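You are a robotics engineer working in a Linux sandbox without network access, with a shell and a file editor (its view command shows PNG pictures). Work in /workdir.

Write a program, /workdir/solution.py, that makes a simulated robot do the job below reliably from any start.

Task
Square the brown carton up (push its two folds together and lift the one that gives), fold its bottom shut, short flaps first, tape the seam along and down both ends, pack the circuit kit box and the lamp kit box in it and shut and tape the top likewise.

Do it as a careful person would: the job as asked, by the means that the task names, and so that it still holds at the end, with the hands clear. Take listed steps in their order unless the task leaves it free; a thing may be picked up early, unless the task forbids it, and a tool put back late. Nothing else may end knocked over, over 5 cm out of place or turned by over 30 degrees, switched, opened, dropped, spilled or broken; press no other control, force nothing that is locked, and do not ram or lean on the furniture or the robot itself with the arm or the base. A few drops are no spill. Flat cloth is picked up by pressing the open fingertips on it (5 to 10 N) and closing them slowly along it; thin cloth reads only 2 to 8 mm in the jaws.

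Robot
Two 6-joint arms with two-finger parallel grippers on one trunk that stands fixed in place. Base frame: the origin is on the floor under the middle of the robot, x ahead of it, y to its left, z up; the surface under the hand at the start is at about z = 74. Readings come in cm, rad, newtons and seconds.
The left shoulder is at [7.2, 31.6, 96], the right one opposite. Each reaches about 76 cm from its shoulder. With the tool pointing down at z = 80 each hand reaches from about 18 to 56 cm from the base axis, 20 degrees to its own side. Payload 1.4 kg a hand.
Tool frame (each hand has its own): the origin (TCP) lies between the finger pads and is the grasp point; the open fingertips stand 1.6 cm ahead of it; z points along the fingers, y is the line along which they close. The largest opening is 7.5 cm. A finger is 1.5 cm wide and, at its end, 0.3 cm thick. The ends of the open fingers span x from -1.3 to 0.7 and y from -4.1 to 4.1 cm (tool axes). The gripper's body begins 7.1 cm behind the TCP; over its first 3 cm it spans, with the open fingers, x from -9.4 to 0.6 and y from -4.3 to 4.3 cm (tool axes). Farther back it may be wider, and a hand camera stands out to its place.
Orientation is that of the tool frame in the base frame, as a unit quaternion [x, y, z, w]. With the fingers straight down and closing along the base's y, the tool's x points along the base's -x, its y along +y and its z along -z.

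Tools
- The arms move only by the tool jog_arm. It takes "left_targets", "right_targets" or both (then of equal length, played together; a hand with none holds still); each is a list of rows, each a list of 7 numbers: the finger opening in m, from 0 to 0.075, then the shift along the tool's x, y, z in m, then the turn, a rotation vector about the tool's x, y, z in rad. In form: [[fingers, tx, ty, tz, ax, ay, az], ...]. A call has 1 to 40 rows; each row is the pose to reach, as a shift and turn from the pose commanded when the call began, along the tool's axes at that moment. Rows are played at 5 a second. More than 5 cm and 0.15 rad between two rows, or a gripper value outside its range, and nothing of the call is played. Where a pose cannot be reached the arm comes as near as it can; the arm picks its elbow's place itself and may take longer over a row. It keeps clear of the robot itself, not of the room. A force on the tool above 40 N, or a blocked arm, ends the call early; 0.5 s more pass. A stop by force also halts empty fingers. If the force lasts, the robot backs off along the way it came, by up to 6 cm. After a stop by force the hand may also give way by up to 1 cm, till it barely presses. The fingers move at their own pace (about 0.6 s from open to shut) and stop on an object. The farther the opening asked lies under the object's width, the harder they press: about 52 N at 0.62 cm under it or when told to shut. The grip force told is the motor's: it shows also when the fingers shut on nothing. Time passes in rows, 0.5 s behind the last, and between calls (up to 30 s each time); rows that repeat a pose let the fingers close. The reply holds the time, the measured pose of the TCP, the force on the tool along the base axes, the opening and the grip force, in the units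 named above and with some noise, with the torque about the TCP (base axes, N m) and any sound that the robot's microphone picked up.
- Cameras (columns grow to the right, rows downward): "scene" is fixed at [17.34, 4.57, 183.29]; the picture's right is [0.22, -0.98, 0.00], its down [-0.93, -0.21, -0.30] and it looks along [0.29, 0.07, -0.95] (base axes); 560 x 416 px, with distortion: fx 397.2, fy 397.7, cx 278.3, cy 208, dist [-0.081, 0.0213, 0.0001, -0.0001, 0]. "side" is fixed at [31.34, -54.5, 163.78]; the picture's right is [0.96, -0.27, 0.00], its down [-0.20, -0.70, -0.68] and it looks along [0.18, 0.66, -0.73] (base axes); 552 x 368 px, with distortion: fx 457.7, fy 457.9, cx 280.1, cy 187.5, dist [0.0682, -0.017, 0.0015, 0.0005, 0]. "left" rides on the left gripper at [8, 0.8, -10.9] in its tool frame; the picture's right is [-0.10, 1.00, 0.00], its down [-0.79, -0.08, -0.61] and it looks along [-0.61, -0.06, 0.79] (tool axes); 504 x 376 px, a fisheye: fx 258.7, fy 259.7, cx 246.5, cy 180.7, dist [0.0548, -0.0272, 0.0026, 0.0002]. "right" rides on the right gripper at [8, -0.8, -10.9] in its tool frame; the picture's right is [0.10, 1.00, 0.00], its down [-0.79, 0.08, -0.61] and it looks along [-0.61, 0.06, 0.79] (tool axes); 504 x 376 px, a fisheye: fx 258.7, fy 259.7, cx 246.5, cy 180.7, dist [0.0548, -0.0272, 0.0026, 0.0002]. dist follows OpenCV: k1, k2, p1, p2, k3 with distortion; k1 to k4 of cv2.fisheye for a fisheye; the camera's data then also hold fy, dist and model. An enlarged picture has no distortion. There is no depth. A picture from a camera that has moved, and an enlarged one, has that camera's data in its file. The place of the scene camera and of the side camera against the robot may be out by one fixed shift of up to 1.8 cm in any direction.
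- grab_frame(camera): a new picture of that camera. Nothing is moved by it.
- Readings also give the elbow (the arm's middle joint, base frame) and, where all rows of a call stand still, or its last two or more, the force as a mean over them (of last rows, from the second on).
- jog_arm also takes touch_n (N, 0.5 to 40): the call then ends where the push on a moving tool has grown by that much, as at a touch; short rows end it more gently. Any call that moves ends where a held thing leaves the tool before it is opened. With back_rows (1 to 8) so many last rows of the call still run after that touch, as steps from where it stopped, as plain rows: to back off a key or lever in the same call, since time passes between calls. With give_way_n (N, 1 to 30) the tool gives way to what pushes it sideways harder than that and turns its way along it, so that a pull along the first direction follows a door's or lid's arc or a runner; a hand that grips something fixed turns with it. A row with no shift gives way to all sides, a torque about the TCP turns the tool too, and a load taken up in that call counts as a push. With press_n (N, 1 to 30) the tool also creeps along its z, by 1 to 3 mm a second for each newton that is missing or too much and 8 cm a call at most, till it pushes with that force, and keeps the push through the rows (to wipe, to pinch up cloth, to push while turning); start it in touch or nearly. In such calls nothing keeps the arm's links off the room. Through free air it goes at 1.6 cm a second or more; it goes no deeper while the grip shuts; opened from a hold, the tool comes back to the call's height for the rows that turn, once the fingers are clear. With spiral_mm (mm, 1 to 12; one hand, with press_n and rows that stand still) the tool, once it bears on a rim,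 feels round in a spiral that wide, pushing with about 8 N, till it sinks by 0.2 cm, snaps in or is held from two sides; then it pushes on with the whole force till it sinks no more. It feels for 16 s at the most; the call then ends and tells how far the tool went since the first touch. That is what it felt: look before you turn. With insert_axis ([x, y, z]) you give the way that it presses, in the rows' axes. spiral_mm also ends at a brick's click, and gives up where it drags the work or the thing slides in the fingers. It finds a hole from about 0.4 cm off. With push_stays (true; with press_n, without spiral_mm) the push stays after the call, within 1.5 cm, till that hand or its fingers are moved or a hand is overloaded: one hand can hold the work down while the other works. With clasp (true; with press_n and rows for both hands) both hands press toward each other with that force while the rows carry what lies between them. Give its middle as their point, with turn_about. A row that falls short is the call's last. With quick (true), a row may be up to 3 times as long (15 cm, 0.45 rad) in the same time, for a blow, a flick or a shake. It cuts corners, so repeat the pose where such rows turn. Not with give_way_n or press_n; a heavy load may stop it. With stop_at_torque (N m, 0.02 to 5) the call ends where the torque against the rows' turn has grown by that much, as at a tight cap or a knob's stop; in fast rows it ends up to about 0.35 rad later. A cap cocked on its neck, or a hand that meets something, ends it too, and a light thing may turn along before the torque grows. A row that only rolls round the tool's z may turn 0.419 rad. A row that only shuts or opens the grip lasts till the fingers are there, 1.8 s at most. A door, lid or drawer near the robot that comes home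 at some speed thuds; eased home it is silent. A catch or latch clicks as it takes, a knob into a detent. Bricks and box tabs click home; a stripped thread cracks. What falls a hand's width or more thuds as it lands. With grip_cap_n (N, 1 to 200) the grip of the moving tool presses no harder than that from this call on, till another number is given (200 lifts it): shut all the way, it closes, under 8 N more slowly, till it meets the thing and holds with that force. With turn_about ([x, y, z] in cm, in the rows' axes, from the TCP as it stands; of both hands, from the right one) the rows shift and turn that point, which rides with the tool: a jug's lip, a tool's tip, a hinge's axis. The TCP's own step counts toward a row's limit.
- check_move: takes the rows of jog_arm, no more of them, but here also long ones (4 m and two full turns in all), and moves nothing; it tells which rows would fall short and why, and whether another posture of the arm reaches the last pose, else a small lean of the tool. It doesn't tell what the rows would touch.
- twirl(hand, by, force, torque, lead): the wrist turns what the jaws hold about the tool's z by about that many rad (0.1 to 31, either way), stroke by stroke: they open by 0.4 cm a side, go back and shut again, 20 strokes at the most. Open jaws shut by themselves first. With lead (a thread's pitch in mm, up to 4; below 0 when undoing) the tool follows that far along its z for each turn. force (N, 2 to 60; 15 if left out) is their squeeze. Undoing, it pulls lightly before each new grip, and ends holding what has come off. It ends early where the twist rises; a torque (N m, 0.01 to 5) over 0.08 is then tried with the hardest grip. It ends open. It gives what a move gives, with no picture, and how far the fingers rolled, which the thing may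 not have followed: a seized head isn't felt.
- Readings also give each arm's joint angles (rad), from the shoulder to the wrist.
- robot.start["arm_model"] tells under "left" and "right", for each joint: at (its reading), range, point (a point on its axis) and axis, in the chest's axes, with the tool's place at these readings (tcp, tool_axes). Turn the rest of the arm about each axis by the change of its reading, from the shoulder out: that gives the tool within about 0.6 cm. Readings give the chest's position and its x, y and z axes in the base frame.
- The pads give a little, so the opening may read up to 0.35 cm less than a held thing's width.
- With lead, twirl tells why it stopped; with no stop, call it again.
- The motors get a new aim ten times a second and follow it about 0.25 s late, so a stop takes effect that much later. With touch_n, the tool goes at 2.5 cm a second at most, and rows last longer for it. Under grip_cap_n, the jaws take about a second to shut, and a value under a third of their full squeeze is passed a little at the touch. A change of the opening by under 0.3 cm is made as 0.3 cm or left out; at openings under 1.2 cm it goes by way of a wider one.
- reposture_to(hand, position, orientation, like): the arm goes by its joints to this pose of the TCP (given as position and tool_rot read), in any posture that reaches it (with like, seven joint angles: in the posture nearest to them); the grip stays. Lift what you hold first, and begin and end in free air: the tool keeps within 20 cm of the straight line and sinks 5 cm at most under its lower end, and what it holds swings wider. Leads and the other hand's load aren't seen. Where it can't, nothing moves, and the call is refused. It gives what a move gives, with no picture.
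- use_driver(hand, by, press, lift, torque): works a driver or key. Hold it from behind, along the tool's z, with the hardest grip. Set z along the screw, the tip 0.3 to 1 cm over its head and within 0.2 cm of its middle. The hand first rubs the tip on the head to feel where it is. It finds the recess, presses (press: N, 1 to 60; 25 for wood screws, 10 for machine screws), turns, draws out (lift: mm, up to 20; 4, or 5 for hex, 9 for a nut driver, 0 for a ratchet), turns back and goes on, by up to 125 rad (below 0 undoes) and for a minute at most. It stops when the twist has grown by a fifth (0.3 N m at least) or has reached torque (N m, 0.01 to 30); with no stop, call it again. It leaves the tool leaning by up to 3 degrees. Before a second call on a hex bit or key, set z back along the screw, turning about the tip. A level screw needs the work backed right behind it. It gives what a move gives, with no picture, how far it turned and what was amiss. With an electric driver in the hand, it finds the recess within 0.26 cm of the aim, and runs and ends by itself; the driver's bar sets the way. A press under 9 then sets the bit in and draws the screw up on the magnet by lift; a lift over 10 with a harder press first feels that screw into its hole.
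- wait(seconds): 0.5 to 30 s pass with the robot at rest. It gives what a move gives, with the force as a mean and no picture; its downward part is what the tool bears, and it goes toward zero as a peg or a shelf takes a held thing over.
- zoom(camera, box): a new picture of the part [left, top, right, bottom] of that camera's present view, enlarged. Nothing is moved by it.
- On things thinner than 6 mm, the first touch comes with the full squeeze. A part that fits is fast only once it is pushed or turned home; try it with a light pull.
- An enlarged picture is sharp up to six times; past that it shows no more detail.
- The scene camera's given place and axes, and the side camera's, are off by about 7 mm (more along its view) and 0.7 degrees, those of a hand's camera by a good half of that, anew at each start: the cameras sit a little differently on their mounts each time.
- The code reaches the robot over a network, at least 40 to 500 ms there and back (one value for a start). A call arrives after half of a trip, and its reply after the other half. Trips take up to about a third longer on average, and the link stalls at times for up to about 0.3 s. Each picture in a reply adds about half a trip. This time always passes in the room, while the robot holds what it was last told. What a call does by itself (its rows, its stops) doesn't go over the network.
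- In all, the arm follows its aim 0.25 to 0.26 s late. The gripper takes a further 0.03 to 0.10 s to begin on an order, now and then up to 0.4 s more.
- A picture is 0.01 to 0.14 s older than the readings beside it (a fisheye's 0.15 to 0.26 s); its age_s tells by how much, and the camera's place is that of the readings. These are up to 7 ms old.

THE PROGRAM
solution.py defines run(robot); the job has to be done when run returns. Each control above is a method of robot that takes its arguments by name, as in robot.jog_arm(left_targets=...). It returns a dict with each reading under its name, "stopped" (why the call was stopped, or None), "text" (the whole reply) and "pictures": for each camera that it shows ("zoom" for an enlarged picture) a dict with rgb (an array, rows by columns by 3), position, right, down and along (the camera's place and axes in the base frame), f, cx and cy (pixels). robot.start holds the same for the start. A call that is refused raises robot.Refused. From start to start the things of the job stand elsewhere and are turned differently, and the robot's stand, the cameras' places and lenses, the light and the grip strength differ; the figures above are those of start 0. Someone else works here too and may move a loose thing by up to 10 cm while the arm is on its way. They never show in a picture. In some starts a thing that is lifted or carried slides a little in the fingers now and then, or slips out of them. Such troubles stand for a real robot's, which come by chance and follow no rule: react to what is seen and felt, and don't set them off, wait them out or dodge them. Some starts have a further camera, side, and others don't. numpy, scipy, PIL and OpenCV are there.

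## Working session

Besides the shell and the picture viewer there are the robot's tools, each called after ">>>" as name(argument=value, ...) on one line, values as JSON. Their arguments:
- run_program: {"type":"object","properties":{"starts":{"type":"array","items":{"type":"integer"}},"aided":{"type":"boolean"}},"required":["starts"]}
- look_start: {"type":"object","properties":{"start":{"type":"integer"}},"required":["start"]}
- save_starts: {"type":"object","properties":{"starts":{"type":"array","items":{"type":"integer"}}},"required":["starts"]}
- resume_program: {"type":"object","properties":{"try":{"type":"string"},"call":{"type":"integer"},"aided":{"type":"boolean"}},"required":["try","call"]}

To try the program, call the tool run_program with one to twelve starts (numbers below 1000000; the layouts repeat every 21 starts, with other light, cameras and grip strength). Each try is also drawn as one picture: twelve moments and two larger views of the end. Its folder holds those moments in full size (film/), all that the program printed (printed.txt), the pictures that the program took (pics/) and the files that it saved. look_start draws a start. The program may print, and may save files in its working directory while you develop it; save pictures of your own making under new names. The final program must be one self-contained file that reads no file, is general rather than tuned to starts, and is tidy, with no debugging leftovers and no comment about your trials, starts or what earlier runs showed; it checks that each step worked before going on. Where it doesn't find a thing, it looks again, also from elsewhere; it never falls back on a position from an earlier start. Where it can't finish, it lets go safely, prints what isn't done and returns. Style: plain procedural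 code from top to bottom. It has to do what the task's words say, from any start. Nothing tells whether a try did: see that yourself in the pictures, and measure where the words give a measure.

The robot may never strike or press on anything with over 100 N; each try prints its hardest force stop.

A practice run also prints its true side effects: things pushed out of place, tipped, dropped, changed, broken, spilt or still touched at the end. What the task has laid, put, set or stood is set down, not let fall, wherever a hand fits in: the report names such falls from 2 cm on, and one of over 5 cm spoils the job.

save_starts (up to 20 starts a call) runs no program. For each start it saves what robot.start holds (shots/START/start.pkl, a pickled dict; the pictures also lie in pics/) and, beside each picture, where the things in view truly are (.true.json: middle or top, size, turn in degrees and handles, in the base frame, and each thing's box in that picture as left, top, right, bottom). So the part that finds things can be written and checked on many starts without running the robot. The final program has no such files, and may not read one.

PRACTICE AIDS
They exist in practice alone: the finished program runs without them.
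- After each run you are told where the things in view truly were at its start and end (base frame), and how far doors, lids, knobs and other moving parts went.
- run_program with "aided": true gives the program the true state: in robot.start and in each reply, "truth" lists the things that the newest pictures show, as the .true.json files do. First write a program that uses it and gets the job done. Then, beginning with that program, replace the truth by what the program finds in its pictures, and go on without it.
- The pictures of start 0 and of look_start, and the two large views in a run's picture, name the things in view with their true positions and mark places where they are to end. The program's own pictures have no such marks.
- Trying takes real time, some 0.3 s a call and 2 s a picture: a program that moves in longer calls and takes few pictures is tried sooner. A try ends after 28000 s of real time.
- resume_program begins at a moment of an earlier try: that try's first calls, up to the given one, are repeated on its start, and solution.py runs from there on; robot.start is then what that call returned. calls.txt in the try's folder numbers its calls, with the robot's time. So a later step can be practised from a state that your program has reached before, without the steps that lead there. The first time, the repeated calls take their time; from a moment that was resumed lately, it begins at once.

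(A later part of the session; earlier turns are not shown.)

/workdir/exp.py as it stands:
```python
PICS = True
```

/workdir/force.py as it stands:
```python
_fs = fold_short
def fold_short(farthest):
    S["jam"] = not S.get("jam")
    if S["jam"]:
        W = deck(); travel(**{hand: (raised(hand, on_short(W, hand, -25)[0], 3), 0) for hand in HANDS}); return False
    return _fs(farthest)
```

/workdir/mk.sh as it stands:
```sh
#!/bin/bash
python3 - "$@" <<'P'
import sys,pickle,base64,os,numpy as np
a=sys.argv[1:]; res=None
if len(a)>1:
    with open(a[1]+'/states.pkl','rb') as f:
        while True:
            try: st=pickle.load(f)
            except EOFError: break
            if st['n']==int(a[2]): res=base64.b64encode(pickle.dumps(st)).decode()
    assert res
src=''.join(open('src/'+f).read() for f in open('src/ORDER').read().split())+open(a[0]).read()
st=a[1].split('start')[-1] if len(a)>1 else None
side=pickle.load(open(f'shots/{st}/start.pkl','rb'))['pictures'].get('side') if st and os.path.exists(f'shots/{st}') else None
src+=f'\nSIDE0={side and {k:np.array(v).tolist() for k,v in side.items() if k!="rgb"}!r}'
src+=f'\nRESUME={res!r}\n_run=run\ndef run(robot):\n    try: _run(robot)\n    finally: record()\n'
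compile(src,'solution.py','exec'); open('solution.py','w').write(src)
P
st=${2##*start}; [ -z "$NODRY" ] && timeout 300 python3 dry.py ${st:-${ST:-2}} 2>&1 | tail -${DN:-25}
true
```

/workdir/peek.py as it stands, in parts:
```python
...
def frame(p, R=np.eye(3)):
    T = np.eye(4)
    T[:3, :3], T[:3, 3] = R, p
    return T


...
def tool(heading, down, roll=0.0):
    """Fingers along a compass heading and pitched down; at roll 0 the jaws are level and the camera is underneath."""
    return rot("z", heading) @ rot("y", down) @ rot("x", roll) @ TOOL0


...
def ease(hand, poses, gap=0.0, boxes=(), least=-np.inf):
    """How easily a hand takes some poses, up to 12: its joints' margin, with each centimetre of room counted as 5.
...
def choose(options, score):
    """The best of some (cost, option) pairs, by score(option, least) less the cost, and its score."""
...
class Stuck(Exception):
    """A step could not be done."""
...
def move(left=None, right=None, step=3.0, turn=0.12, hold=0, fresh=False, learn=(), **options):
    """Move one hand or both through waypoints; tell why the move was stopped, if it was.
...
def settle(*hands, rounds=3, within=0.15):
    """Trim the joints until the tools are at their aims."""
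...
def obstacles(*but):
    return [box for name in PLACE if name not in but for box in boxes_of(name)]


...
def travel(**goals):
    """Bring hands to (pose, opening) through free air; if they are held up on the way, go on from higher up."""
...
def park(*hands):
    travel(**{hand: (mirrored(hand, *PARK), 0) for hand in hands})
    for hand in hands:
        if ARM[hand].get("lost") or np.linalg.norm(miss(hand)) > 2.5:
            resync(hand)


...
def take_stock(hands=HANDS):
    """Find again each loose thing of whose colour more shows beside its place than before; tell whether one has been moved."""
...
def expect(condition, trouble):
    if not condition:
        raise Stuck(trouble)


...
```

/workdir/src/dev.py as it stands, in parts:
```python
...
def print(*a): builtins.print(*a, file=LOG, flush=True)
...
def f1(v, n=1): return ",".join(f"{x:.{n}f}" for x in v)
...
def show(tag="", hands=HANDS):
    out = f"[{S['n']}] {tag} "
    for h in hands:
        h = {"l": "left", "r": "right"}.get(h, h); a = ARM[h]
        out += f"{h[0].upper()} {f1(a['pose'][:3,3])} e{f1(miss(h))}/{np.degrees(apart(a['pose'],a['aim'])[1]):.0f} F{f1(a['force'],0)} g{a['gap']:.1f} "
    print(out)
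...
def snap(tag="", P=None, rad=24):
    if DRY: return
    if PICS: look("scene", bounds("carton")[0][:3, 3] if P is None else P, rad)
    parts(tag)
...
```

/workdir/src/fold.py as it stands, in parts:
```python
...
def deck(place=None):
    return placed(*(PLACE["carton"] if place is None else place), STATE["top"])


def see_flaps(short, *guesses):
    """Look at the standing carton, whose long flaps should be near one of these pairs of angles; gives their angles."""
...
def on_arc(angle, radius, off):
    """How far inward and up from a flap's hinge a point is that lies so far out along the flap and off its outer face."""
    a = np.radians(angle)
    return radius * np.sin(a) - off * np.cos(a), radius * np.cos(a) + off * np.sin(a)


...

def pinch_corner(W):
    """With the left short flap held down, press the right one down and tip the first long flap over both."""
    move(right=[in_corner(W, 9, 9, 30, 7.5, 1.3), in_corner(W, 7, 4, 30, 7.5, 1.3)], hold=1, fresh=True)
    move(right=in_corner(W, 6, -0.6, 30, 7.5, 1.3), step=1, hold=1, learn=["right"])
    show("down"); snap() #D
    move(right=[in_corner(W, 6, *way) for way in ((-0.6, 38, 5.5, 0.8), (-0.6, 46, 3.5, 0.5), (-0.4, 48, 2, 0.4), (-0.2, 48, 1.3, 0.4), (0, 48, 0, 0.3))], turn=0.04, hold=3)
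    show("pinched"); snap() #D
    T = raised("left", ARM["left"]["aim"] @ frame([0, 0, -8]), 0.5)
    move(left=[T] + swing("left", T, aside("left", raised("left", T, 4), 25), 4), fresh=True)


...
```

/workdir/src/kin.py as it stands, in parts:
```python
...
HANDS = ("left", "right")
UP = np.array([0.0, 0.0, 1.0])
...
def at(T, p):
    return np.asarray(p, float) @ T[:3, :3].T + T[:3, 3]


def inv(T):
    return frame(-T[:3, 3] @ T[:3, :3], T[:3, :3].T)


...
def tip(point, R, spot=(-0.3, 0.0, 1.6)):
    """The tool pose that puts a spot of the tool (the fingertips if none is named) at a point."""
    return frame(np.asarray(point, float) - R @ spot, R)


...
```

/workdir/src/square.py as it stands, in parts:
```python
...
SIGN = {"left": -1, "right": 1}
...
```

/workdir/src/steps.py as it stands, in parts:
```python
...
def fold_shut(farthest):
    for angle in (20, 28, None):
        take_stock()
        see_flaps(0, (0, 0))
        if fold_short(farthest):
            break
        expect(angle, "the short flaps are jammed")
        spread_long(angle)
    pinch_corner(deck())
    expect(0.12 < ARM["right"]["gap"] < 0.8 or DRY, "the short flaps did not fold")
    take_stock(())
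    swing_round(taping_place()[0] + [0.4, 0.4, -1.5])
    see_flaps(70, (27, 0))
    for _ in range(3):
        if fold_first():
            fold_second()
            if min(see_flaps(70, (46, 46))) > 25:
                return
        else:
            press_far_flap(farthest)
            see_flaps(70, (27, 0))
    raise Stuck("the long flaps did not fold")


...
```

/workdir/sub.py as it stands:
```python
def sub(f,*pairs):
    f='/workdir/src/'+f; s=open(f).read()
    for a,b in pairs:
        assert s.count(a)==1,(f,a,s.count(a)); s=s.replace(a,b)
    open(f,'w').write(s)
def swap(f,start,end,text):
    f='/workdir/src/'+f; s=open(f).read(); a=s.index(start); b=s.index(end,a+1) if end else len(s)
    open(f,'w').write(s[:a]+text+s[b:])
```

```bash
cd /workdir && cp old/src_114/pack.py src/pack.py && cat > /tmp/e.py <<'EOF'
exec(open('sub.py').read())
sub('fold.py',
('''def pinch_corner(W):
''','''def within_long(W, hand, side, pitch, angle):
    """Shut fingertips on the inner face of a long flap."""
    inward, up = on_arc(angle, 5.5, -0.5)
    return W @ tip([SIGN[hand], side * SIGN[hand] * (7.55 - inward), up], tool(90 + 90 * SIGN[hand], pitch))


def spread_long(farthest):
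    """Bend both long flaps outward from within, for one that leans in bars the short flaps."""
    park(*HANDS)
    see_flaps(0, (0, 0))
    W, others = deck(), obstacles("carton")

    def way(hand, grip):
        return [frame(z * UP) @ within_long(W, hand, *grip, angle) for z, angle in ((6, 10), (0, 10), (0, -farthest))]

    grip, easy = choose([(abs(pitch - 55) / 15, (side, pitch)) for side in (-1, 1) for pitch in (45, 55, 65)],
                        lambda grip, least: min(ease(hand, way(hand, grip), 0, others, least) for hand in HANDS))
    print("spread", grip, "margin", round(easy)) #D
    ways = {hand: way(hand, grip) for hand in HANDS}
    travel(**{hand: (ways[hand][0], 0) for hand in HANDS})
    move(**{hand: ways[hand][1] for hand in HANDS}, step=1, hold=1, learn=HANDS)
    show("within"); snap() #D
    move(**{hand: ways[hand][2] for hand in HANDS}, step=0.6, hold=1, learn=HANDS)
    settle(*HANDS, rounds=2, within=0.3)
    show("spread"); snap() #D
    move(**{hand: ways[hand][1::-1] for hand in HANDS}, step=1, fresh=True)
    snap() #D
    park(*HANDS)


def pinch_corner(W):
'''))
EOF
python3 /tmp/e.py; NODRY=1 ./mk.sh force.py; run(){ timeout 550 python3 dry.py $1 2>&1 | grep -E "spread|Stopped|dry ok|Error|!!" | cut -c1-100 | tr '\n' ';' | sed "s/^/$1: /"; echo; }; export -f run; time (echo 14 0 2 5 9 17 | xargs -n1 -P2 bash -c 'run $0' | cut -c1-500)
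```

```text
0: spread (1, 45) margin -5;!! [43] right margin -5.1 clear 11.6 [ 27.  55.  14.  82.  34. -45.];!! [44] right margin -5.1 clear 18.0 [ 30.  56.  14.  80.  35. -45.];!! [46] right margin -5.1 clear 18.0 [ 30.  55.  14.  80.  35. -45.];!! [47] right margin -5.1 clear 11.6 [ 30.  55.  14.  80.  35. -45.];spread (1, 45) margin 12;dry ok, calls to 293;
14: spread (1, 45) margin -9;!! [53] left margin -9.2 clear 11.6 [-35.  55.  14.  91. -42.  63.];!! [54] left margin -7.1 clear 17.6 [-35.  56.  14.  91. -42.  63.];!! [56] left margin -9.2 clear 17.7 [-35.  55.  14.  91. -42.  63.];!! [57] left margin -9.2 clear 11.6 [-35.  55.  14.  91. -42.  63.];spread (1, 45) margin 4;dry ok, calls to 320;
2: spread (1, 45) margin -24;!! [41] left margin -23.7 clear 11.6 [-18.  47.  27. 111. -45.  98.];!! [42] left margin -19.5 clear 14.2 [-18.  44.  34. 107. -45.  98.];!! [43] left margin -1.5 clear 17.7 [-18.  36.  60.  89. -45.  98.];!! [46] left margin -23.7 clear 13.3 [-18.  47.  27. 111. -45.  98.];!! [47] left margin -23.7 clear 11.6 [-18.  47.  27. 111. -45.  98.];spread (1, 55) margin 12;dry ok, calls to 284;
5: spread (1, 45) margin -5;!! [50] right margin -5.1 clear 11.6 [ 25.  55.  14.  84.  38. -50.];!! [53] right margin -5.1 clear 17.7 [ 25.  55.  14.  84.  38. -50.];!! [54] right margin -5.1 clear 11.6 [ 25.  55.  14.  84.  38. -50.];spread (1, 55) margin 12;dry ok, calls to 300;
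9: spread (1, 45) margin -6;!! [53] right margin -6.1 clear 11.6 [ 22.  56.  14.  82.  37. -48.];!! [54] right margin -5.1 clear 18.6 [ 22.  56.  14.  81.  37. -48.];!! [55] right margin -5.1 clear 18.3 [ 21.  62.  14.  76.  37. -50.];!! [56] right margin -5.1 clear 18.3 [ 21.  63.  14.  76.  37. -50.];!! [57] right margin -5.1 clear 18.3 [ 21.  63.  14.  76.  37. -50.];!! [58] right margin -6.1 clear 18.5 [ 22.  56.  14.  82.  37. -48.];!! [59] right margin -6.1 clear 11.6 [ 22.  56.  14.  82. 
17: spread (1, 45) margin 4;spread (1, 45) margin 12;dry ok, calls to 293;
real	1m1.153s
user	1m51.566s
sys	0m0.657s
```

```bash
cd /workdir && cat > /tmp/e.py <<'EOF'
exec(open('sub.py').read())
sub('fold.py',
('''def within_long(W, hand, side, pitch, angle):
    """Shut fingertips on the inner face of a long flap."""
    inward, up = on_arc(angle, 5.5, -0.5)
    return W @ tip([SIGN[hand], side * SIGN[hand] * (7.55 - inward), up], tool(90 + 90 * SIGN[hand], pitch))
''','''def within_long(W, hand, side, slant, pitch):
    """The way of shut fingertips from above to the inner face of a long flap, and on outward with it."""
    k, R = SIGN[hand], tool(90 + SIGN[hand] * (90 - slant), pitch)
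    return [W @ tip([k, side * y, h], R) for y, h in ((6, 11.5), (6, 5.5), (9, 5.3))]
'''),
('''def spread_long(farthest):''','''def spread_long():'''),
('''    W, others = deck(), obstacles("carton")

    def way(hand, grip):
        return [frame(z * UP) @ within_long(W, hand, *grip, angle) for z, angle in ((6, 10), (0, 10), (0, -farthest))]

    grip, easy = choose([(abs(pitch - 55) / 15, (side, pitch)) for side in (-1, 1) for pitch in (45, 55, 65)],
                        lambda grip, least: min(ease(hand, way(hand, grip), 0, others, least) for hand in HANDS))
    print("spread", grip, "margin", round(easy)) #D
    ways = {hand: way(hand, grip) for hand in HANDS}
''','''    W, others = deck(), obstacles("carton")
    options = [(slant / 30 + abs(pitch - 55) / 15, {far: within_long(W, far, 1, slant, steep), near: within_long(W, near, -1, 0, pitch)})
               for far, near in (HANDS, HANDS[::-1]) for slant, steep in ((0, 55), (0, 45), (25, 45), (40, 40)) for pitch in (45, 55, 65)]
    ways, easy = choose(options, lambda ways, least: min(ease(hand, way, 0, others, least) for hand, way in ways.items()))
    print("spread", [(h, f1(at(inv(W), w[1][:3, 3])), f1(W[:3, :3].T @ w[1][:3, 2], 2)) for h, w in ways.items()], "margin", round(easy)) #D
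    expect(easy > 0, "the short flaps are jammed")
'''))
sub('steps.py',
('''    for angle in (20, 28, None):
        take_stock()
        see_flaps(0, (0, 0))
        if fold_short(farthest):
            break
        expect(angle, "the short flaps are jammed")
        spread_long(angle)
''','''    for tries in range(3):
        if tries:
            spread_long()
        take_stock()
        see_flaps(0, (0, 0))
        if fold_short(farthest):
            break
    else:
        raise Stuck("the short flaps are jammed")
'''))
EOF
python3 /tmp/e.py; sed -n 219,235p src/kin.py; NODRY=1 ./mk.sh force.py; run(){ timeout 550 python3 dry.py $1 2>&1 | grep -E "spread|Stopped|dry ok|Error|!!" | cut -c1-150 | tr '\n' ';' | sed "s/^/$1: /"; echo; }; export -f run; time (echo 14 0 2 5 9 17 | xargs -n1 -P2 bash -c 'run $0' | cut -c1-600)
```

```text
def choose(options, score):
    """The best of some (cost, option) pairs, by score(option, least) less the cost, and its score."""
    best = (-np.inf, None, -np.inf)
    for cost, option in sorted(options, key=lambda pair: pair[0]):
        if 12 - cost <= best[0] + 0.01:
            break
        value = score(option, best[0] + cost)
        if value - cost > best[0] + 0.001:
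            best = (value - cost, option, value)
    return best[1:]

14: spread [('right', '2.3,6.0,6.4', '-0.71,0.00,-0.71'), ('left', '-2.3,-6.0,6.4', '0.71,-0.00,-0.71')] margin -10;Stopped: the short flaps are jammed. Not done: fold the bottom shut, tape the bottom, pack the kit boxes, fold the top shut, tape the top.;Stopped: the short flaps are jammed. Not done: fold the bottom shut, tape the bottom, pack the kit boxes, fold the top shut, tape the top.;dry ok, calls to 59;
0: spread [('left', '-2.2,5.4,6.4', '0.64,0.30,-0.71'), ('right', '2.2,-6.0,6.6', '-0.57,0.00,-0.82')] margin 12;!! [43] hands 3.1;!! [44] hands 3.1;!! [46] hands 3.1;!! [47] hands 3.1;spread [('right', '2.3,6.0,6.4', '-0.71,0.00,-0.71'), ('left', '-2.2,-6.0,6.6', '0.57,-0.00,-0.82')] margin 12;dry ok, calls to 293;
2: spread [('left', '-2.1,5.1,6.3', '0.59,0.49,-0.64'), ('right', '2.2,-6.0,6.6', '-0.57,0.00,-0.82')] margin 9;!! [41] hands 2.3;!! [42] hands 2.3;!! [44] hands 2.3;!! [45] hands 2.3;spread [('left', '-2.3,6.0,6.4', '0.71,-0.00,-0.71'), ('right', '2.2,-6.0,6.6', '-0.57,0.00,-0.82')] margin 12;dry ok, calls to 282;
5: spread [('left', '-2.2,5.4,6.4', '0.64,0.30,-0.71'), ('right', '2.2,-6.0,6.6', '-0.57,0.00,-0.82')] margin 12;!! [50] hands 3.1;!! [51] hands 3.1;!! [53] hands 3.1;!! [54] hands 3.1;spread [('left', '-2.3,6.0,6.4', '0.71,-0.00,-0.71'), ('right', '2.2,-6.0,6.6', '-0.57,0.00,-0.82')] margin 12;dry ok, calls to 300;
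9: spread [('left', '-2.1,5.1,6.3', '0.59,0.49,-0.64'), ('right', '2.2,-6.0,6.6', '-0.57,0.00,-0.82')] margin 12;!! [53] hands 2.4;!! [54] hands 2.4;!! [56] hands 2.4;!! [57] hands 2.4;spread [('left', '-2.3,6.0,6.4', '0.71,-0.00,-0.71'), ('right', '2.2,-6.0,6.6', '-0.57,0.00,-0.82')] margin 12;dry ok, calls to 304;
17: spread [('right', '2.2,5.4,6.4', '-0.64,0.30,-0.71'), ('left', '-2.2,-6.0,6.6', '0.57,-0.00,-0.82')] margin 12;!! [43] hands 3.1;!! [44] hands 3.1;!! [46] hands 3.1;!! [47] hands 3.1;spread [('right', '2.3,6.0,6.4', '-0.71,0.00,-0.71'), ('left', '-2.2,-6.0,6.6', '0.57,-0.00,-0.82')] margin 12;dry ok, calls to 293;
real	0m59.216s
user	1m46.725s
sys	0m0.711s
```

```bash
cd /workdir && cat > /tmp/e.py <<'EOF'
exec(open('sub.py').read())
sub('fold.py',
('''    k, R = SIGN[hand], tool(90 + SIGN[hand] * (90 - slant), pitch)
    return [W @ tip([k, side * y, h], R) for y, h in ((6, 11.5), (6, 5.5), (9, 5.3))]
''','''    R = tool(90 + SIGN[hand] * (90 - slant), pitch)
    return [W @ tip([SIGN[hand] * (1 + slant / 20), side * y, h], R) for y, h in ((6, 11.5), (6, 5.5), (9, 5.3))]
'''))
EOF
python3 /tmp/e.py; NODRY=1 ./mk.sh force.py; run(){ timeout 550 python3 dry.py $1 2>&1 | grep -E "spread|Stopped|dry ok|Error|!!" | sed 's/\[(.*)\]//' | cut -c1-60 | tr '\n' ';' | sed "s/^/$1: /"; echo; }; export -f run; echo 14 0 2 9 | xargs -n1 -P2 bash -c 'run $0' | cut -c1-400; NODRY=1 ./mk.sh exp.py runs/116_start119 371
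```

```text
14: spread  margin -9;Stopped: the short flaps are jammed. Not done: fold the bott;Stopped: the short flaps are jammed. Not done: fold the bott;dry ok, calls to 59;
0: spread  margin 12;spread  margin 12;dry ok, calls to 293;
2: spread  margin 7;spread  margin 12;dry ok, calls to 282;
9: spread  margin 12;spread  margin 12;dry ok, calls to 304;
```

>>> resume_program(try="116_start119", call=371, aided=true)

```text
start 119: the program ran to its end; ended at 1027 s after 182 calls; force stops 0; side effects: none; picture: runs/117_start119/film.png
truly, at the start (base frame, cm): brown carton middle [53.0, -17.0, 74.2], turned -114.0 degrees; circuit kit box middle [65.9, 0.2, 77.2], turned -42.0 degrees; brown carton inside top [48.9, -15.2, 81.8], turned -114.0 degrees; lamp kit box middle [78.3, 13.1, 77.2], turned -180.0 degrees; brown carton back bottom flap middle [38.8, -27.2, 75.1], turned to 0.0 degrees (shut 90.0, open 0.0); brown carton right bottom flap middle [37.7, -30.6, 74.4], turned to -0.0 degrees (shut 90.0, open 0.0); brown carton front bottom flap middle [44.8, -13.5, 74.2], turned to 0.0 degrees (shut 90.0, open 0.0); brown carton back wall middle [46.9, -30.8, 75.1], turned to 178.0 degrees (shut 90.0, open 0.0); brown carton left bottom flap middle [46.6, -10.4, 74.8], turned to 0.0 degrees (shut 90.0, open 0.0); brown carton left wall middle [54.4, -13.8, 74.8], turned to 2.0 degrees (shut 90.0, open 0.0); brown carton back top flap middle [55.1, -34.3, 75.1], turned to 0.0 degrees (shut 90.0, open 0.0); red tape gun middle [36.8, -47.4, 76.9], turned -24.0 degrees; brown carton front top flap middle [61.1, -20.6, 74.2], turned to 0.0 degrees (shut 90.0, open 0.0); brown carton left top flap middle [62.2, -17.3, 74.8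], turned to 0.0 degrees (shut 90.0, open 0.0)
truly, at the end (base frame, cm): brown carton middle [47.1, -11.4, 79.2], turned -4.0 degrees; circuit kit box middle [47.3, -16.5, 78.0], turned -8.0 degrees; brown carton inside top [46.5, -19.1, 74.8], turned -4.0 degrees; lamp kit box middle [47.5, -24.3, 78.0], turned 176.0 degrees; red tape gun middle [36.9, -47.7, 76.9], turned -24.0 degrees; scrap tray middle [9.5, -70.4, 75.5], turned -135.0 degrees; brown carton left top flap middle [39.3, -18.5, 83.9], turned to 90.0 degrees (shut 90.0, open 0.0); brown carton back wall middle [46.3, -26.8, 79.2], turned to 91.3 degrees (shut 90.0, open 0.0); brown carton back top flap middle [46.6, -23.0, 84.3], turned to 90.1 degrees (shut 90.0, open 0.0); brown carton left wall middle [35.5, -18.3, 79.2], turned to 88.7 degrees (shut 90.0, open 0.0); brown carton left bottom flap middle [39.3, -18.5, 74.5], turned to 89.7 degrees (shut 90.0, open 0.0); brown carton back bottom flap middle [46.6, -23.0, 74.2], turned to 90.0 degrees (shut 90.0, open 0.0); brown carton front top flap middle [46.8, -15.2, 84.3], turned to 90.3 degrees (shut 90.0, open 0.0); brown carton right top flap middle [54.0, -19.7, 83.9], turned to 90.0 degrees (shut 90.0, open 0.0)
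truly, parts that move: brown carton back bottom flap turns from 90 (shut) to 0 (open) degrees: 0 at the start, -1.8 to 90.3 on the way, 90 at the end; brown carton right bottom flap turns from 90 (shut) to 0 (open) degrees: -0 at the start, -0 to 121.5 on the way, 89.7 at the end; brown carton front bottom flap turns from 90 (shut) to 0 (open) degrees: 0 at the start, -1.5 to 90.3 on the way, 90 at the end; brown carton back wall turns from 90 (shut) to 0 (open) degrees: 178 at the start, 45 to 178 on the way, 91.3 at the end; brown carton left bottom flap turns from 90 (shut) to 0 (open) degrees: 0 at the start, 0 to 126.6 on the way, 89.7 at the end; brown carton left wall turns from 90 (shut) to 0 (open) degrees: 2 at the start, 2 to 135 on the way, 88.7 at the end; brown carton back top flap turns from 90 (shut) to 0 (open) degrees: 0 at the start, -12.3 to 90.3 on the way, 90.1 at the end; brown carton front top flap turns from 90 (shut) to 0 (open) degrees: 0 at the start, -13.6 to 90.3 on the way, 90.3 at the end
```

```bash
cd /workdir && cp old/final_114.py solution.py; head -45 runs/117_start119/log.txt | cut -c1-170; tail -12 runs/117_start119/log.txt | cut -c1-170; cat runs/117_start119/printed.txt; ls runs/117_start119/pics/*.png | head -14 | tr '\n' ' '
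```

```text
==== [371] fold the top shut
flaps 46.0,-16.3,-95.0,1.1,0.2 0.18,0.08,0.68,1.41,1.94 0.92
[373]  c 46.1,-16.5,79.2 y85 t90 wall - 90 b(lrfb) 90 - 90 - t(lrfb) -1 - -0 4
[376] short L 48.0,-5.0,90.6 e2.0,3.2,0.8/10 F-8,20,13 g0.0 R 45.7,-27.4,90.4 e1.2,-3.1,0.6/9 F-7,-16,14 g0.0 
[377]  c 47.7,-16.7,79.2 y85 t90 wall 90 90 b(lrfb) 90 90 90 90 t(lrfb) 2 2 -0 4
flaps 47.5,-16.3,-95.7,1.5,0.0 0.09,0.10,0.57,0.94,2.00 0.9
[380]  c 47.5,-16.7,79.2 y84 t90 wall - 90 b(lrfb) 90 - - - t(lrfb) 2 - -0 -
spread [('right', '2.3,6.0,6.4', '-0.71,0.00,-0.71'), ('left', '-2.3,-6.0,6.4', '0.71,-0.00,-0.71')] margin 7
[382] within L 41.5,-13.3,90.7 e-0.2,0.1,-0.4/1 F6,-5,1 g0.0 R 52.7,-19.3,90.8 e-0.5,-0.1,-0.4/1 F6,-0,1 g0.0 
[383]  c 47.5,-16.7,79.2 y84 t90 wall 90 90 b(lrfb) 90 90 90 90 t(lrfb) 2 2 -1 4
[386] spread L 39.1,-13.3,91.0 e0.3,-0.2,0.1/1 F11,-6,-1 g0.0 R 56.1,-19.4,91.1 e-0.1,0.1,0.2/1 F-8,1,5 g0.0 
[387]  c 47.4,-16.7,79.2 y85 t90 wall 90 90 b(lrfb) 90 90 90 90 t(lrfb) 2 1 -14 -12
[389]  c 47.4,-16.7,79.2 y85 t90 wall 90 90 b(lrfb) 90 90 90 90 t(lrfb) 2 1 -2 -2
flaps 47.7,-16.5,-94.3,-1.4,0.3 0.14,0.11,0.66,1.24,1.96 0.8
[392]  c 47.4,-16.7,79.2 y85 t90 wall - 90 b(lrfb) 90 - 90 - t(lrfb) 2 - -2 -
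[395] short L 47.9,-7.9,89.9 e0.4,0.5,0.0/2 F-6,8,2 g0.0 R 46.4,-25.2,89.8 e0.1,-0.7,0.0/2 F-2,-5,3 g0.0 
[396]  c 47.4,-16.7,79.2 y85 t90 wall 90 90 b(lrfb) 90 90 90 90 t(lrfb) 30 33 -2 -2
[397] short L 48.2,-10.1,86.6 e0.3,-0.3,0.3/2 F-5,6,2 g0.0 R 47.9,-22.5,86.5 e0.7,0.3,0.1/2 F-6,-2,3 g0.0 
[398]  c 47.6,-16.7,79.2 y86 t90 wall 90 90 b(lrfb) 90 90 90 90 t(lrfb) 79 78 -2 -2
[399] short L 47.6,-10.3,84.2 e-0.3,-0.9,0.6/3 F0,-1,5 g0.0 R 47.7,-22.7,84.4 e0.6,0.4,0.3/2 F1,-0,5 g0.0 
[400]  c 47.6,-16.7,79.2 y86 t90 wall 90 90 b(lrfb) 90 90 90 90 t(lrfb) 103 102 -2 -2
[404] down L 47.4,-10.4,85.8 e-0.4,-0.6,-0.3/2 F-1,1,-1 g0.0 R 55.6,-23.2,87.7 e-0.3,0.2,0.2/0 F-1,-1,5 g7.5 
[405]  c 47.6,-16.7,79.2 y86 t90 wall 90 90 b(lrfb) 90 90 90 90 t(lrfb) 86 88 -1 -2
[406] pinched L 47.4,-10.4,85.8 e-0.4,-0.6,-0.3/2 F-0,0,-0 g0.0 R 53.3,-23.0,86.2 e0.1,0.2,0.2/1 F5,0,-1 g0.3 
[407]  c 48.1,-16.9,79.2 y87 t90 wall 89 89 b(lrfb) 90 90 90 90 t(lrfb) 86 88 -1 48
tape at 46.4,-18.4,-184.0,72.0 margin 8.8
[414] swung R 39.9,-23.3,85.9 e-0.0,-0.0,0.1/0 F1,-2,5 g0.3 
[415]  c 46.7,-18.9,79.2 y-5 t90 wall 89 89 b(lrfb) 90 90 90 90 t(lrfb) 86 88 -1 53
flaps 46.7,-18.8,-186.1,28.2,1.7 0.11,0.10,0.79,6.46,7.65 1.0
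[417]  c 46.6,-18.9,79.2 y-7 t90 wall 89 89 b(lrfb) 90 90 90 90 t(lrfb) 82 86 -1 28
[420] start L 44.6,-8.8,82.8 e-0.1,0.1,-0.1/1 F-5,6,2 g7.0 R 42.3,-28.3,90.6 e0.1,0.1,-0.1/1 F-1,-1,3 g5.9 
[421]  c 46.7,-19.0,79.2 y-6 t90 wall 89 89 b(lrfb) 90 90 90 90 t(lrfb) 82 86 -1 28
[422] A half L 44.7,-8.8,82.8 e-0.1,0.1,-0.2/1 F-5,5,2 g7.0 R 42.6,-24.9,88.4 e-0.0,0.3,-0.2/1 F-2,-3,5 g5.9 
[423]  c 46.7,-18.9,79.2 y-6 t90 wall 89 89 b(lrfb) 90 90 90 90 t(lrfb) 86 88 -1 51
[424] A down L 44.7,-8.8,82.8 e-0.1,0.1,-0.2/1 F-4,4,2 g7.0 R 42.6,-23.9,85.4 e-0.1,0.3,-0.4/1 F1,1,8 g6.0 
[425]  c 46.7,-18.9,79.2 y-6 t90 wall 89 89 b(lrfb) 90 90 90 90 t(lrfb) 89 89 -1 82
[428] B10 L 44.2,-10.0,91.2 e0.1,-0.1,0.3/0 F-3,4,-1 g0.0 R 42.6,-23.7,85.4 e-0.1,0.5,-0.4/1 F1,-0,4 g6.0 
[430] B25 L 44.4,-11.1,90.5 e0.4,0.3,-0.2/2 F-3,9,2 g0.0 R 42.4,-24.0,85.2 e-0.3,0.2,-0.6/1 F1,-1,5 g5.9 
[432] B40 L 44.0,-13.1,90.7 e0.2,-0.4,0.6/2 F-1,7,4 g0.0 R 42.2,-24.3,85.0 e-0.4,-0.1,-0.8/1 F-2,-1,5 g5.9 
[434] B55 L 43.9,-14.2,89.7 e0.2,-0.5,0.6/2 F-1,6,7 g0.0 R 42.2,-24.3,85.0 e-0.4,-0.1,-0.8/1 F5,-1,4 g5.9 
[436] B70 L 43.5,-14.6,88.0 e-0.1,-0.1,0.0/1 F3,-2,8 g0.0 R 42.3,-24.5,85.0 e-0.4,-0.3,-0.8/1 F-3,0,4 g5.9 
[438] B88 L 43.6,-15.0,86.4 e-0.1,-0.0,-0.1/0 F-4,2,8 g0.0 R 42.3,-24.6,85.0 e-0.4,-0.4,-0.8/1 F2,2,4 g6.0 
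[439]  c 46.2,-19.6,79.2 y-5 t90 wall 89 89 b(lrfb) 90 90 90 90 t(lrfb) 90 90 80 90
flaps 46.3,-19.4,-183.9,49.5,47.8 0.06,0.09,0.61,4.56,6.64 0.98
[441]  c 46.2,-19.6,79.2 y-5 t90 wall 89 89 b(lrfb) 90 90 90 90 t(lrfb) 87 88 40 52
!! resync refused
[532] down roller true 12.4,0.7,-3.1 l51 read 11.8,0.2,-3.3 l51 F7,-0,-1 dc-0.2,0.4 z79.2 y-4 
[534] tilt roller true 12.4,0.4,-4.5 l45 read 11.8,-0.3,-4.7 l45 F6,-0,-1 dc-0.2,0.4 z79.2 y-4 rip
[535] heard snap
[536] tilt roller true 12.7,0.4,-4.6 l39 read 11.9,-0.5,-4.8 l40 F10,-3,-2 dc-0.3,0.4 z79.2 y-4 snap
  handle 0.0,0.0,0.0,0.0,0.5,-0.4 0.01
  handle -0.0,0.0,0.1,0.0,0.0,0.0 0.02
resync right 0.1,-0.0,0.2
flaps 46.6,-19.7,-183.6,90.0,90.0 0.08,0.08,0.59,10.00,10.00 0.98
[549]  c 46.6,-19.9,79.2 y-4 t90 wall - 89 b(lrfb) 90 - - 90 t(lrfb) 90 90 90 90
  tape r 0.22,0.22,0.22,0.23,0.22,0.22,0.22,0.22,0.22,0.22,0.23 b 0.53,0.54,0.54,0.54,0.55,0.55,0.55,0.54,0.55,0.53,0.55
  tape r 0.21,0.21,0.21,0.21,0.20 b 0.58,0.58,0.57,0.55,0.57
runs/117_start119/pics/417_zoom.png runs/117_start119/pics/418_zoom.png runs/117_start119/pics/422_zoom.png runs/117_start119/pics/425_zoom.png runs/117_start119/pics/429_zoom.png runs/117_start119/pics/433_zoom.png runs/117_start119/pics/435_zoom.png runs/117_start119/pics/437_zoom.png runs/117_start119/pics/438_zoom.png runs/117_start119/pics/442_zoom.png runs/117_start119/pics/444_zoom.png runs/117_start119/pics/446_zoom.png runs/117_start119/pics/452_zoom.png runs/117_start119/pics/454_zoom.png 
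```

View /workdir/runs/117_start119/film.png

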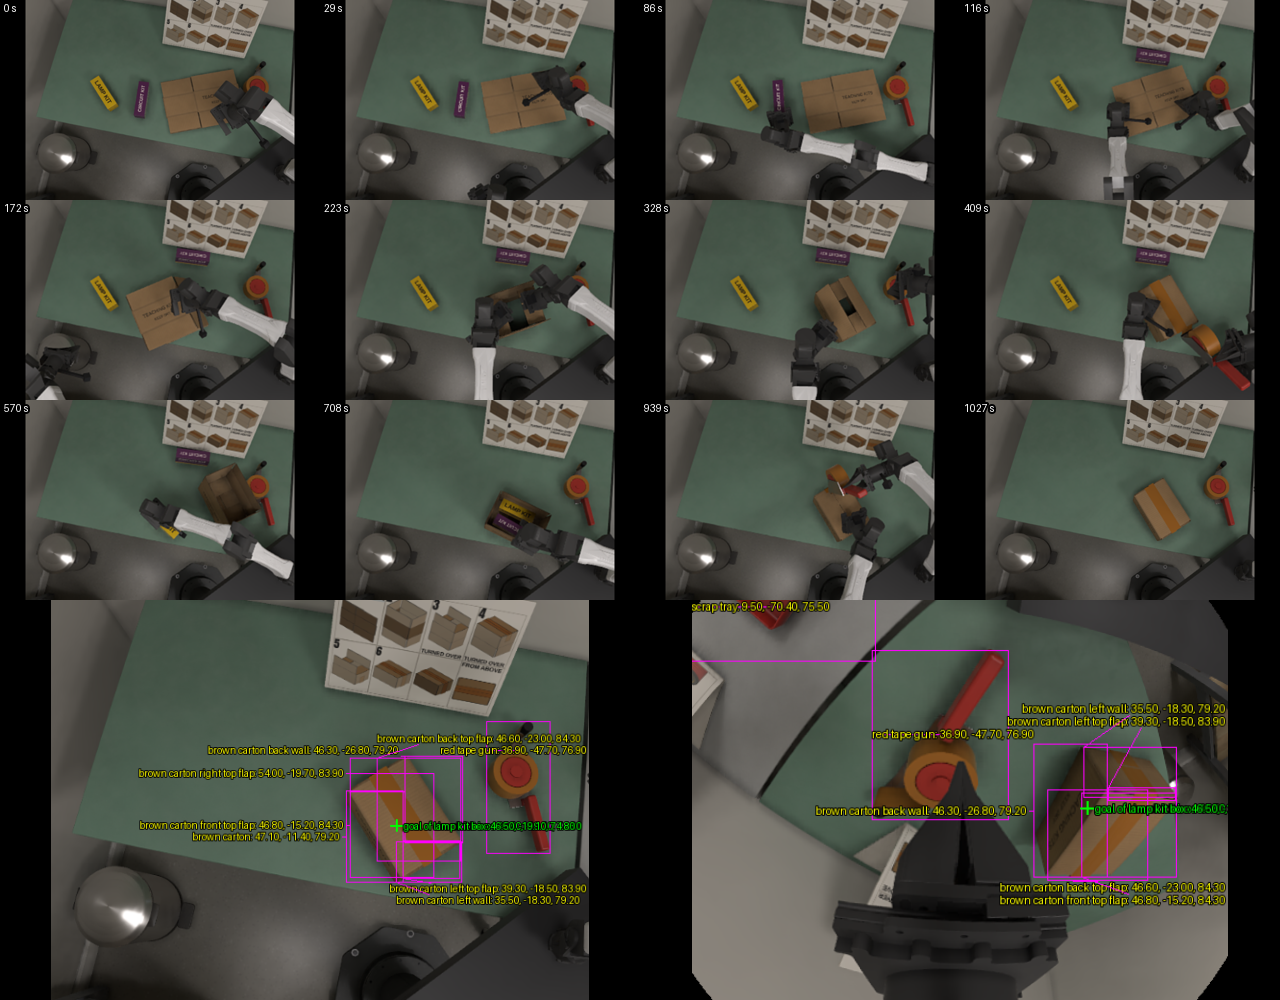

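```bash
cd /workdir && sed -n '46,200p' runs/117_start119/log.txt | grep -vE "^\[[0-9]+\] +c " | cut -c1-165 | grep -vE "  handle|^\[[0-9]+\] (top|held|ready|high)" | head -90
```

```text
==== [441] tape the top
[448] find tape gun took 6 calls 47.7,-58.6,-24.1 -> 47.8,-59.3,-24.0
gun pitch 69 margin 7.4
  confirm tape gun 0.11,0.05,0.22 0.03,0.58,-0.32
[455] gripped R 32.0,-47.6,76.8 e0.0,0.1,-0.1/0 F-0,-2,2 g2.2 
  track -0.1,-0.1,-0.1
[470]  L 41.4,-18.6,84.1 e-0.5,0.2,-2.2/2 F1,-2,24 g4.8 
[472] press 4.0 roller true -12.5,0.6,-4.4 l18 read -12.4,-0.0,-4.5 l17 F-13,2,-5 dc0.0,0.2 z79.2 y-4 rip
[474] up roller true -12.8,0.8,-3.2 l20 read -12.1,-0.2,-3.3 l18 F-6,-2,-7 dc0.0,0.2 z79.2 y-4 rip
[476] up roller true -12.7,0.8,-1.7 l21 read -12.0,-0.1,-2.0 l19 F-2,-4,-6 dc0.0,0.2 z79.2 y-4 rip
[478] up roller true -12.6,0.8,-0.9 l24 read -12.0,-0.0,-1.2 l22 F-17,4,-5 dc0.0,0.2 z79.2 y-4 
  track -0.1,0.0,-0.3
  track -0.0,-0.0,-0.0
[486] over roller true -9.7,1.1,2.6 l28 read -9.6,0.2,2.3 l27 F-9,4,-5 dc-0.1,0.2 z79.2 y-4 
[488] land roller true -8.9,1.5,0.8 l27 read -9.0,0.7,0.4 l27 F-5,3,4 dc-0.1,0.2 z79.2 y-4 
[490] press roller true -9.0,1.4,0.9 l31 read -8.9,0.5,0.4 l30 F-6,3,4 dc-0.1,0.2 z79.2 y-4 
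  track 0.1,0.0,0.4
  track 0.0,-0.1,0.6
  track -0.0,0.0,-0.3
  track -0.0,-0.0,-0.4
  track 0.1,0.0,0.2
[511]  L 48.7,-16.0,84.1 e-0.8,0.8,-1.7/3 F-2,7,25 g0.0 
[513] edge roller true 9.9,1.1,1.0 l49 read 10.2,0.1,0.3 l47 F-3,1,1 dc0.1,0.2 z79.2 y-4 rip, rip
  track 0.1,-0.0,0.3
[517] corner roller true 13.1,0.9,1.2 l50 read 13.0,-0.3,0.9 l50 F-3,2,-4 dc0.1,0.2 z79.2 y-4 
[520] corner roller true 12.7,1.0,-1.5 l52 read 12.7,-0.2,-2.0 l51 F-0,0,-2 dc0.1,0.2 z79.2 y-4 
[522] press -4.0 roller true 12.4,1.3,-2.2 l51 read 12.3,0.2,-2.5 l51 F5,-1,-2 dc0.1,0.2 z79.2 y-4 
[524] press -7.0 roller true 12.5,1.1,-2.4 l50 read 12.1,0.1,-2.6 l51 F4,1,-3 dc0.1,0.2 z79.2 y-4 rip
[525] SHORT right 4 of 5 an: row 4 (row 4: the arm would meet the robot's body; short by 0.5 cm and 0.017 rad)
resync right 0.3,-0.0,-0.1
!! resync refused
[528] down roller true 12.4,0.7,-3.1 l51 read 11.8,0.2,-3.3 l51 F6,0,-1 dc-0.2,0.4 z79.2 y-4 
[529] SHORT right 2 of 6 an: row 2 (row 2: the arm would meet the robot's body; short by 0.6 cm and 0.017 rad)
resync right 0.3,-0.0,0.2
!! resync refused
[532] down roller true 12.4,0.7,-3.1 l51 read 11.8,0.2,-3.3 l51 F7,-0,-1 dc-0.2,0.4 z79.2 y-4 
[534] tilt roller true 12.4,0.4,-4.5 l45 read 11.8,-0.3,-4.7 l45 F6,-0,-1 dc-0.2,0.4 z79.2 y-4 rip
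[535] heard snap
[536] tilt roller true 12.7,0.4,-4.6 l39 read 11.9,-0.5,-4.8 l40 F10,-3,-2 dc-0.3,0.4 z79.2 y-4 snap
resync right 0.1,-0.0,0.2
flaps 46.6,-19.7,-183.6,90.0,90.0 0.08,0.08,0.59,10.00,10.00 0.98
  tape r 0.22,0.22,0.22,0.23,0.22,0.22,0.22,0.22,0.22,0.22,0.23 b 0.53,0.54,0.54,0.54,0.55,0.55,0.55,0.54,0.55,0.53,0.55
  tape r 0.21,0.21,0.21,0.21,0.20 b 0.58,0.58,0.57,0.55,0.57
```

```bash
cd /workdir && python3 final.py /workdir/old/final_118.py | tail -4; cp -r src old/src_118; diff old/final_114.py old/final_118.py; cp old/final_118.py solution.py; python3 -m pyflakes solution.py 2>/dev/null | head; grep -nE "#D|DRY|truth|open\(|pickle" solution.py | head; wc -l solution.py
```

```text
unused local lambda least
duplicates: []
prints: ['print(f"Stopped: {trouble}. Not done: {\', \'.join(name for name, _ in steps)}.")']
lines 2050 longest 181
1320c1320
<     """Fold both short flaps at once, hold them till their creases have set, and keep the left one down."""
---
>     """Fold both short flaps at once, hold them till their creases have set, and keep the left one down; tell whether they gave."""
1322c1322,1323
<     travel(**{hand: (raised(hand, on_short(W, hand, -25)[0], 3), 0) for hand in HANDS})
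---
>     above = {hand: (raised(hand, on_short(W, hand, -25)[0], 3), 0) for hand in HANDS}
>     travel(**above)
1325c1326,1329
<         move(**{hand: [on_short(W, hand, a - SIGN[hand] * max(0, a - 100) / 12) for a in angles] for hand in HANDS}, step=1, hold=1, learn=HANDS)
---
>         stopped = move(**{hand: [on_short(W, hand, a - SIGN[hand] * max(0, a - 100) / 12) for a in angles] for hand in HANDS}, step=1, hold=1, learn=HANDS)
>         if max(angles) < 50 and (stopped or max(np.linalg.norm(miss(hand)) for hand in HANDS) > 2.3):
>             move(**{hand: [on_short(W, hand, -20), above[hand]] for hand in HANDS}, step=1, fresh=True)
>             return False
1327a1332,1355
>     return True
> 
> 
> def within_long(W, hand, side, slant, pitch):
>     """The way of shut fingertips from above to the inner face of a long flap, and on outward with it."""
>     R = tool(90 + SIGN[hand] * (90 - slant), pitch)
>     return [W @ tip([SIGN[hand] * (1 + slant / 20), side * y, h], R) for y, h in ((6, 11.5), (6, 5.5), (9, 5.3))]
> 
> 
> def spread_long():
>     """Bend both long flaps outward from within, for one that leans in bars the short flaps."""
>     park(*HANDS)
>     see_flaps(0, (0, 0))
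>     W, others = deck(), obstacles("carton")
>     options = [(slant / 30 + abs(pitch - 55) / 15, {far: within_long(W, far, 1, slant, steep), near: within_long(W, near, -1, 0, pitch)})
>                for far, near in (HANDS, HANDS[::-1]) for slant, steep in ((0, 55), (0, 45), (25, 45), (40, 40)) for pitch in (45, 55, 65)]
>     ways, easy = choose(options, lambda ways, least: min(ease(hand, way, 0, others, least) for hand, way in ways.items()))
>     expect(easy > 0, "the short flaps are jammed")
>     travel(**{hand: (ways[hand][0], 0) for hand in HANDS})
>     move(**{hand: ways[hand][1] for hand in HANDS}, step=1, hold=1, learn=HANDS)
>     move(**{hand: ways[hand][2] for hand in HANDS}, step=0.6, hold=1, learn=HANDS)
>     settle(*HANDS, rounds=2, within=0.3)
>     move(**{hand: ways[hand][1::-1] for hand in HANDS}, step=1, fresh=True)
>     park(*HANDS)
1945,1947c1973,1981
<     take_stock()
<     see_flaps(0, (0, 0))
<     fold_short(farthest)
---
>     for tries in range(3):
>         if tries:
>             spread_long()
>         take_stock()
>         see_flaps(0, (0, 0))
>         if fold_short(farthest):
>             break
>     else:
>         raise Stuck("the short flaps are jammed")
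2050 solution.py
```

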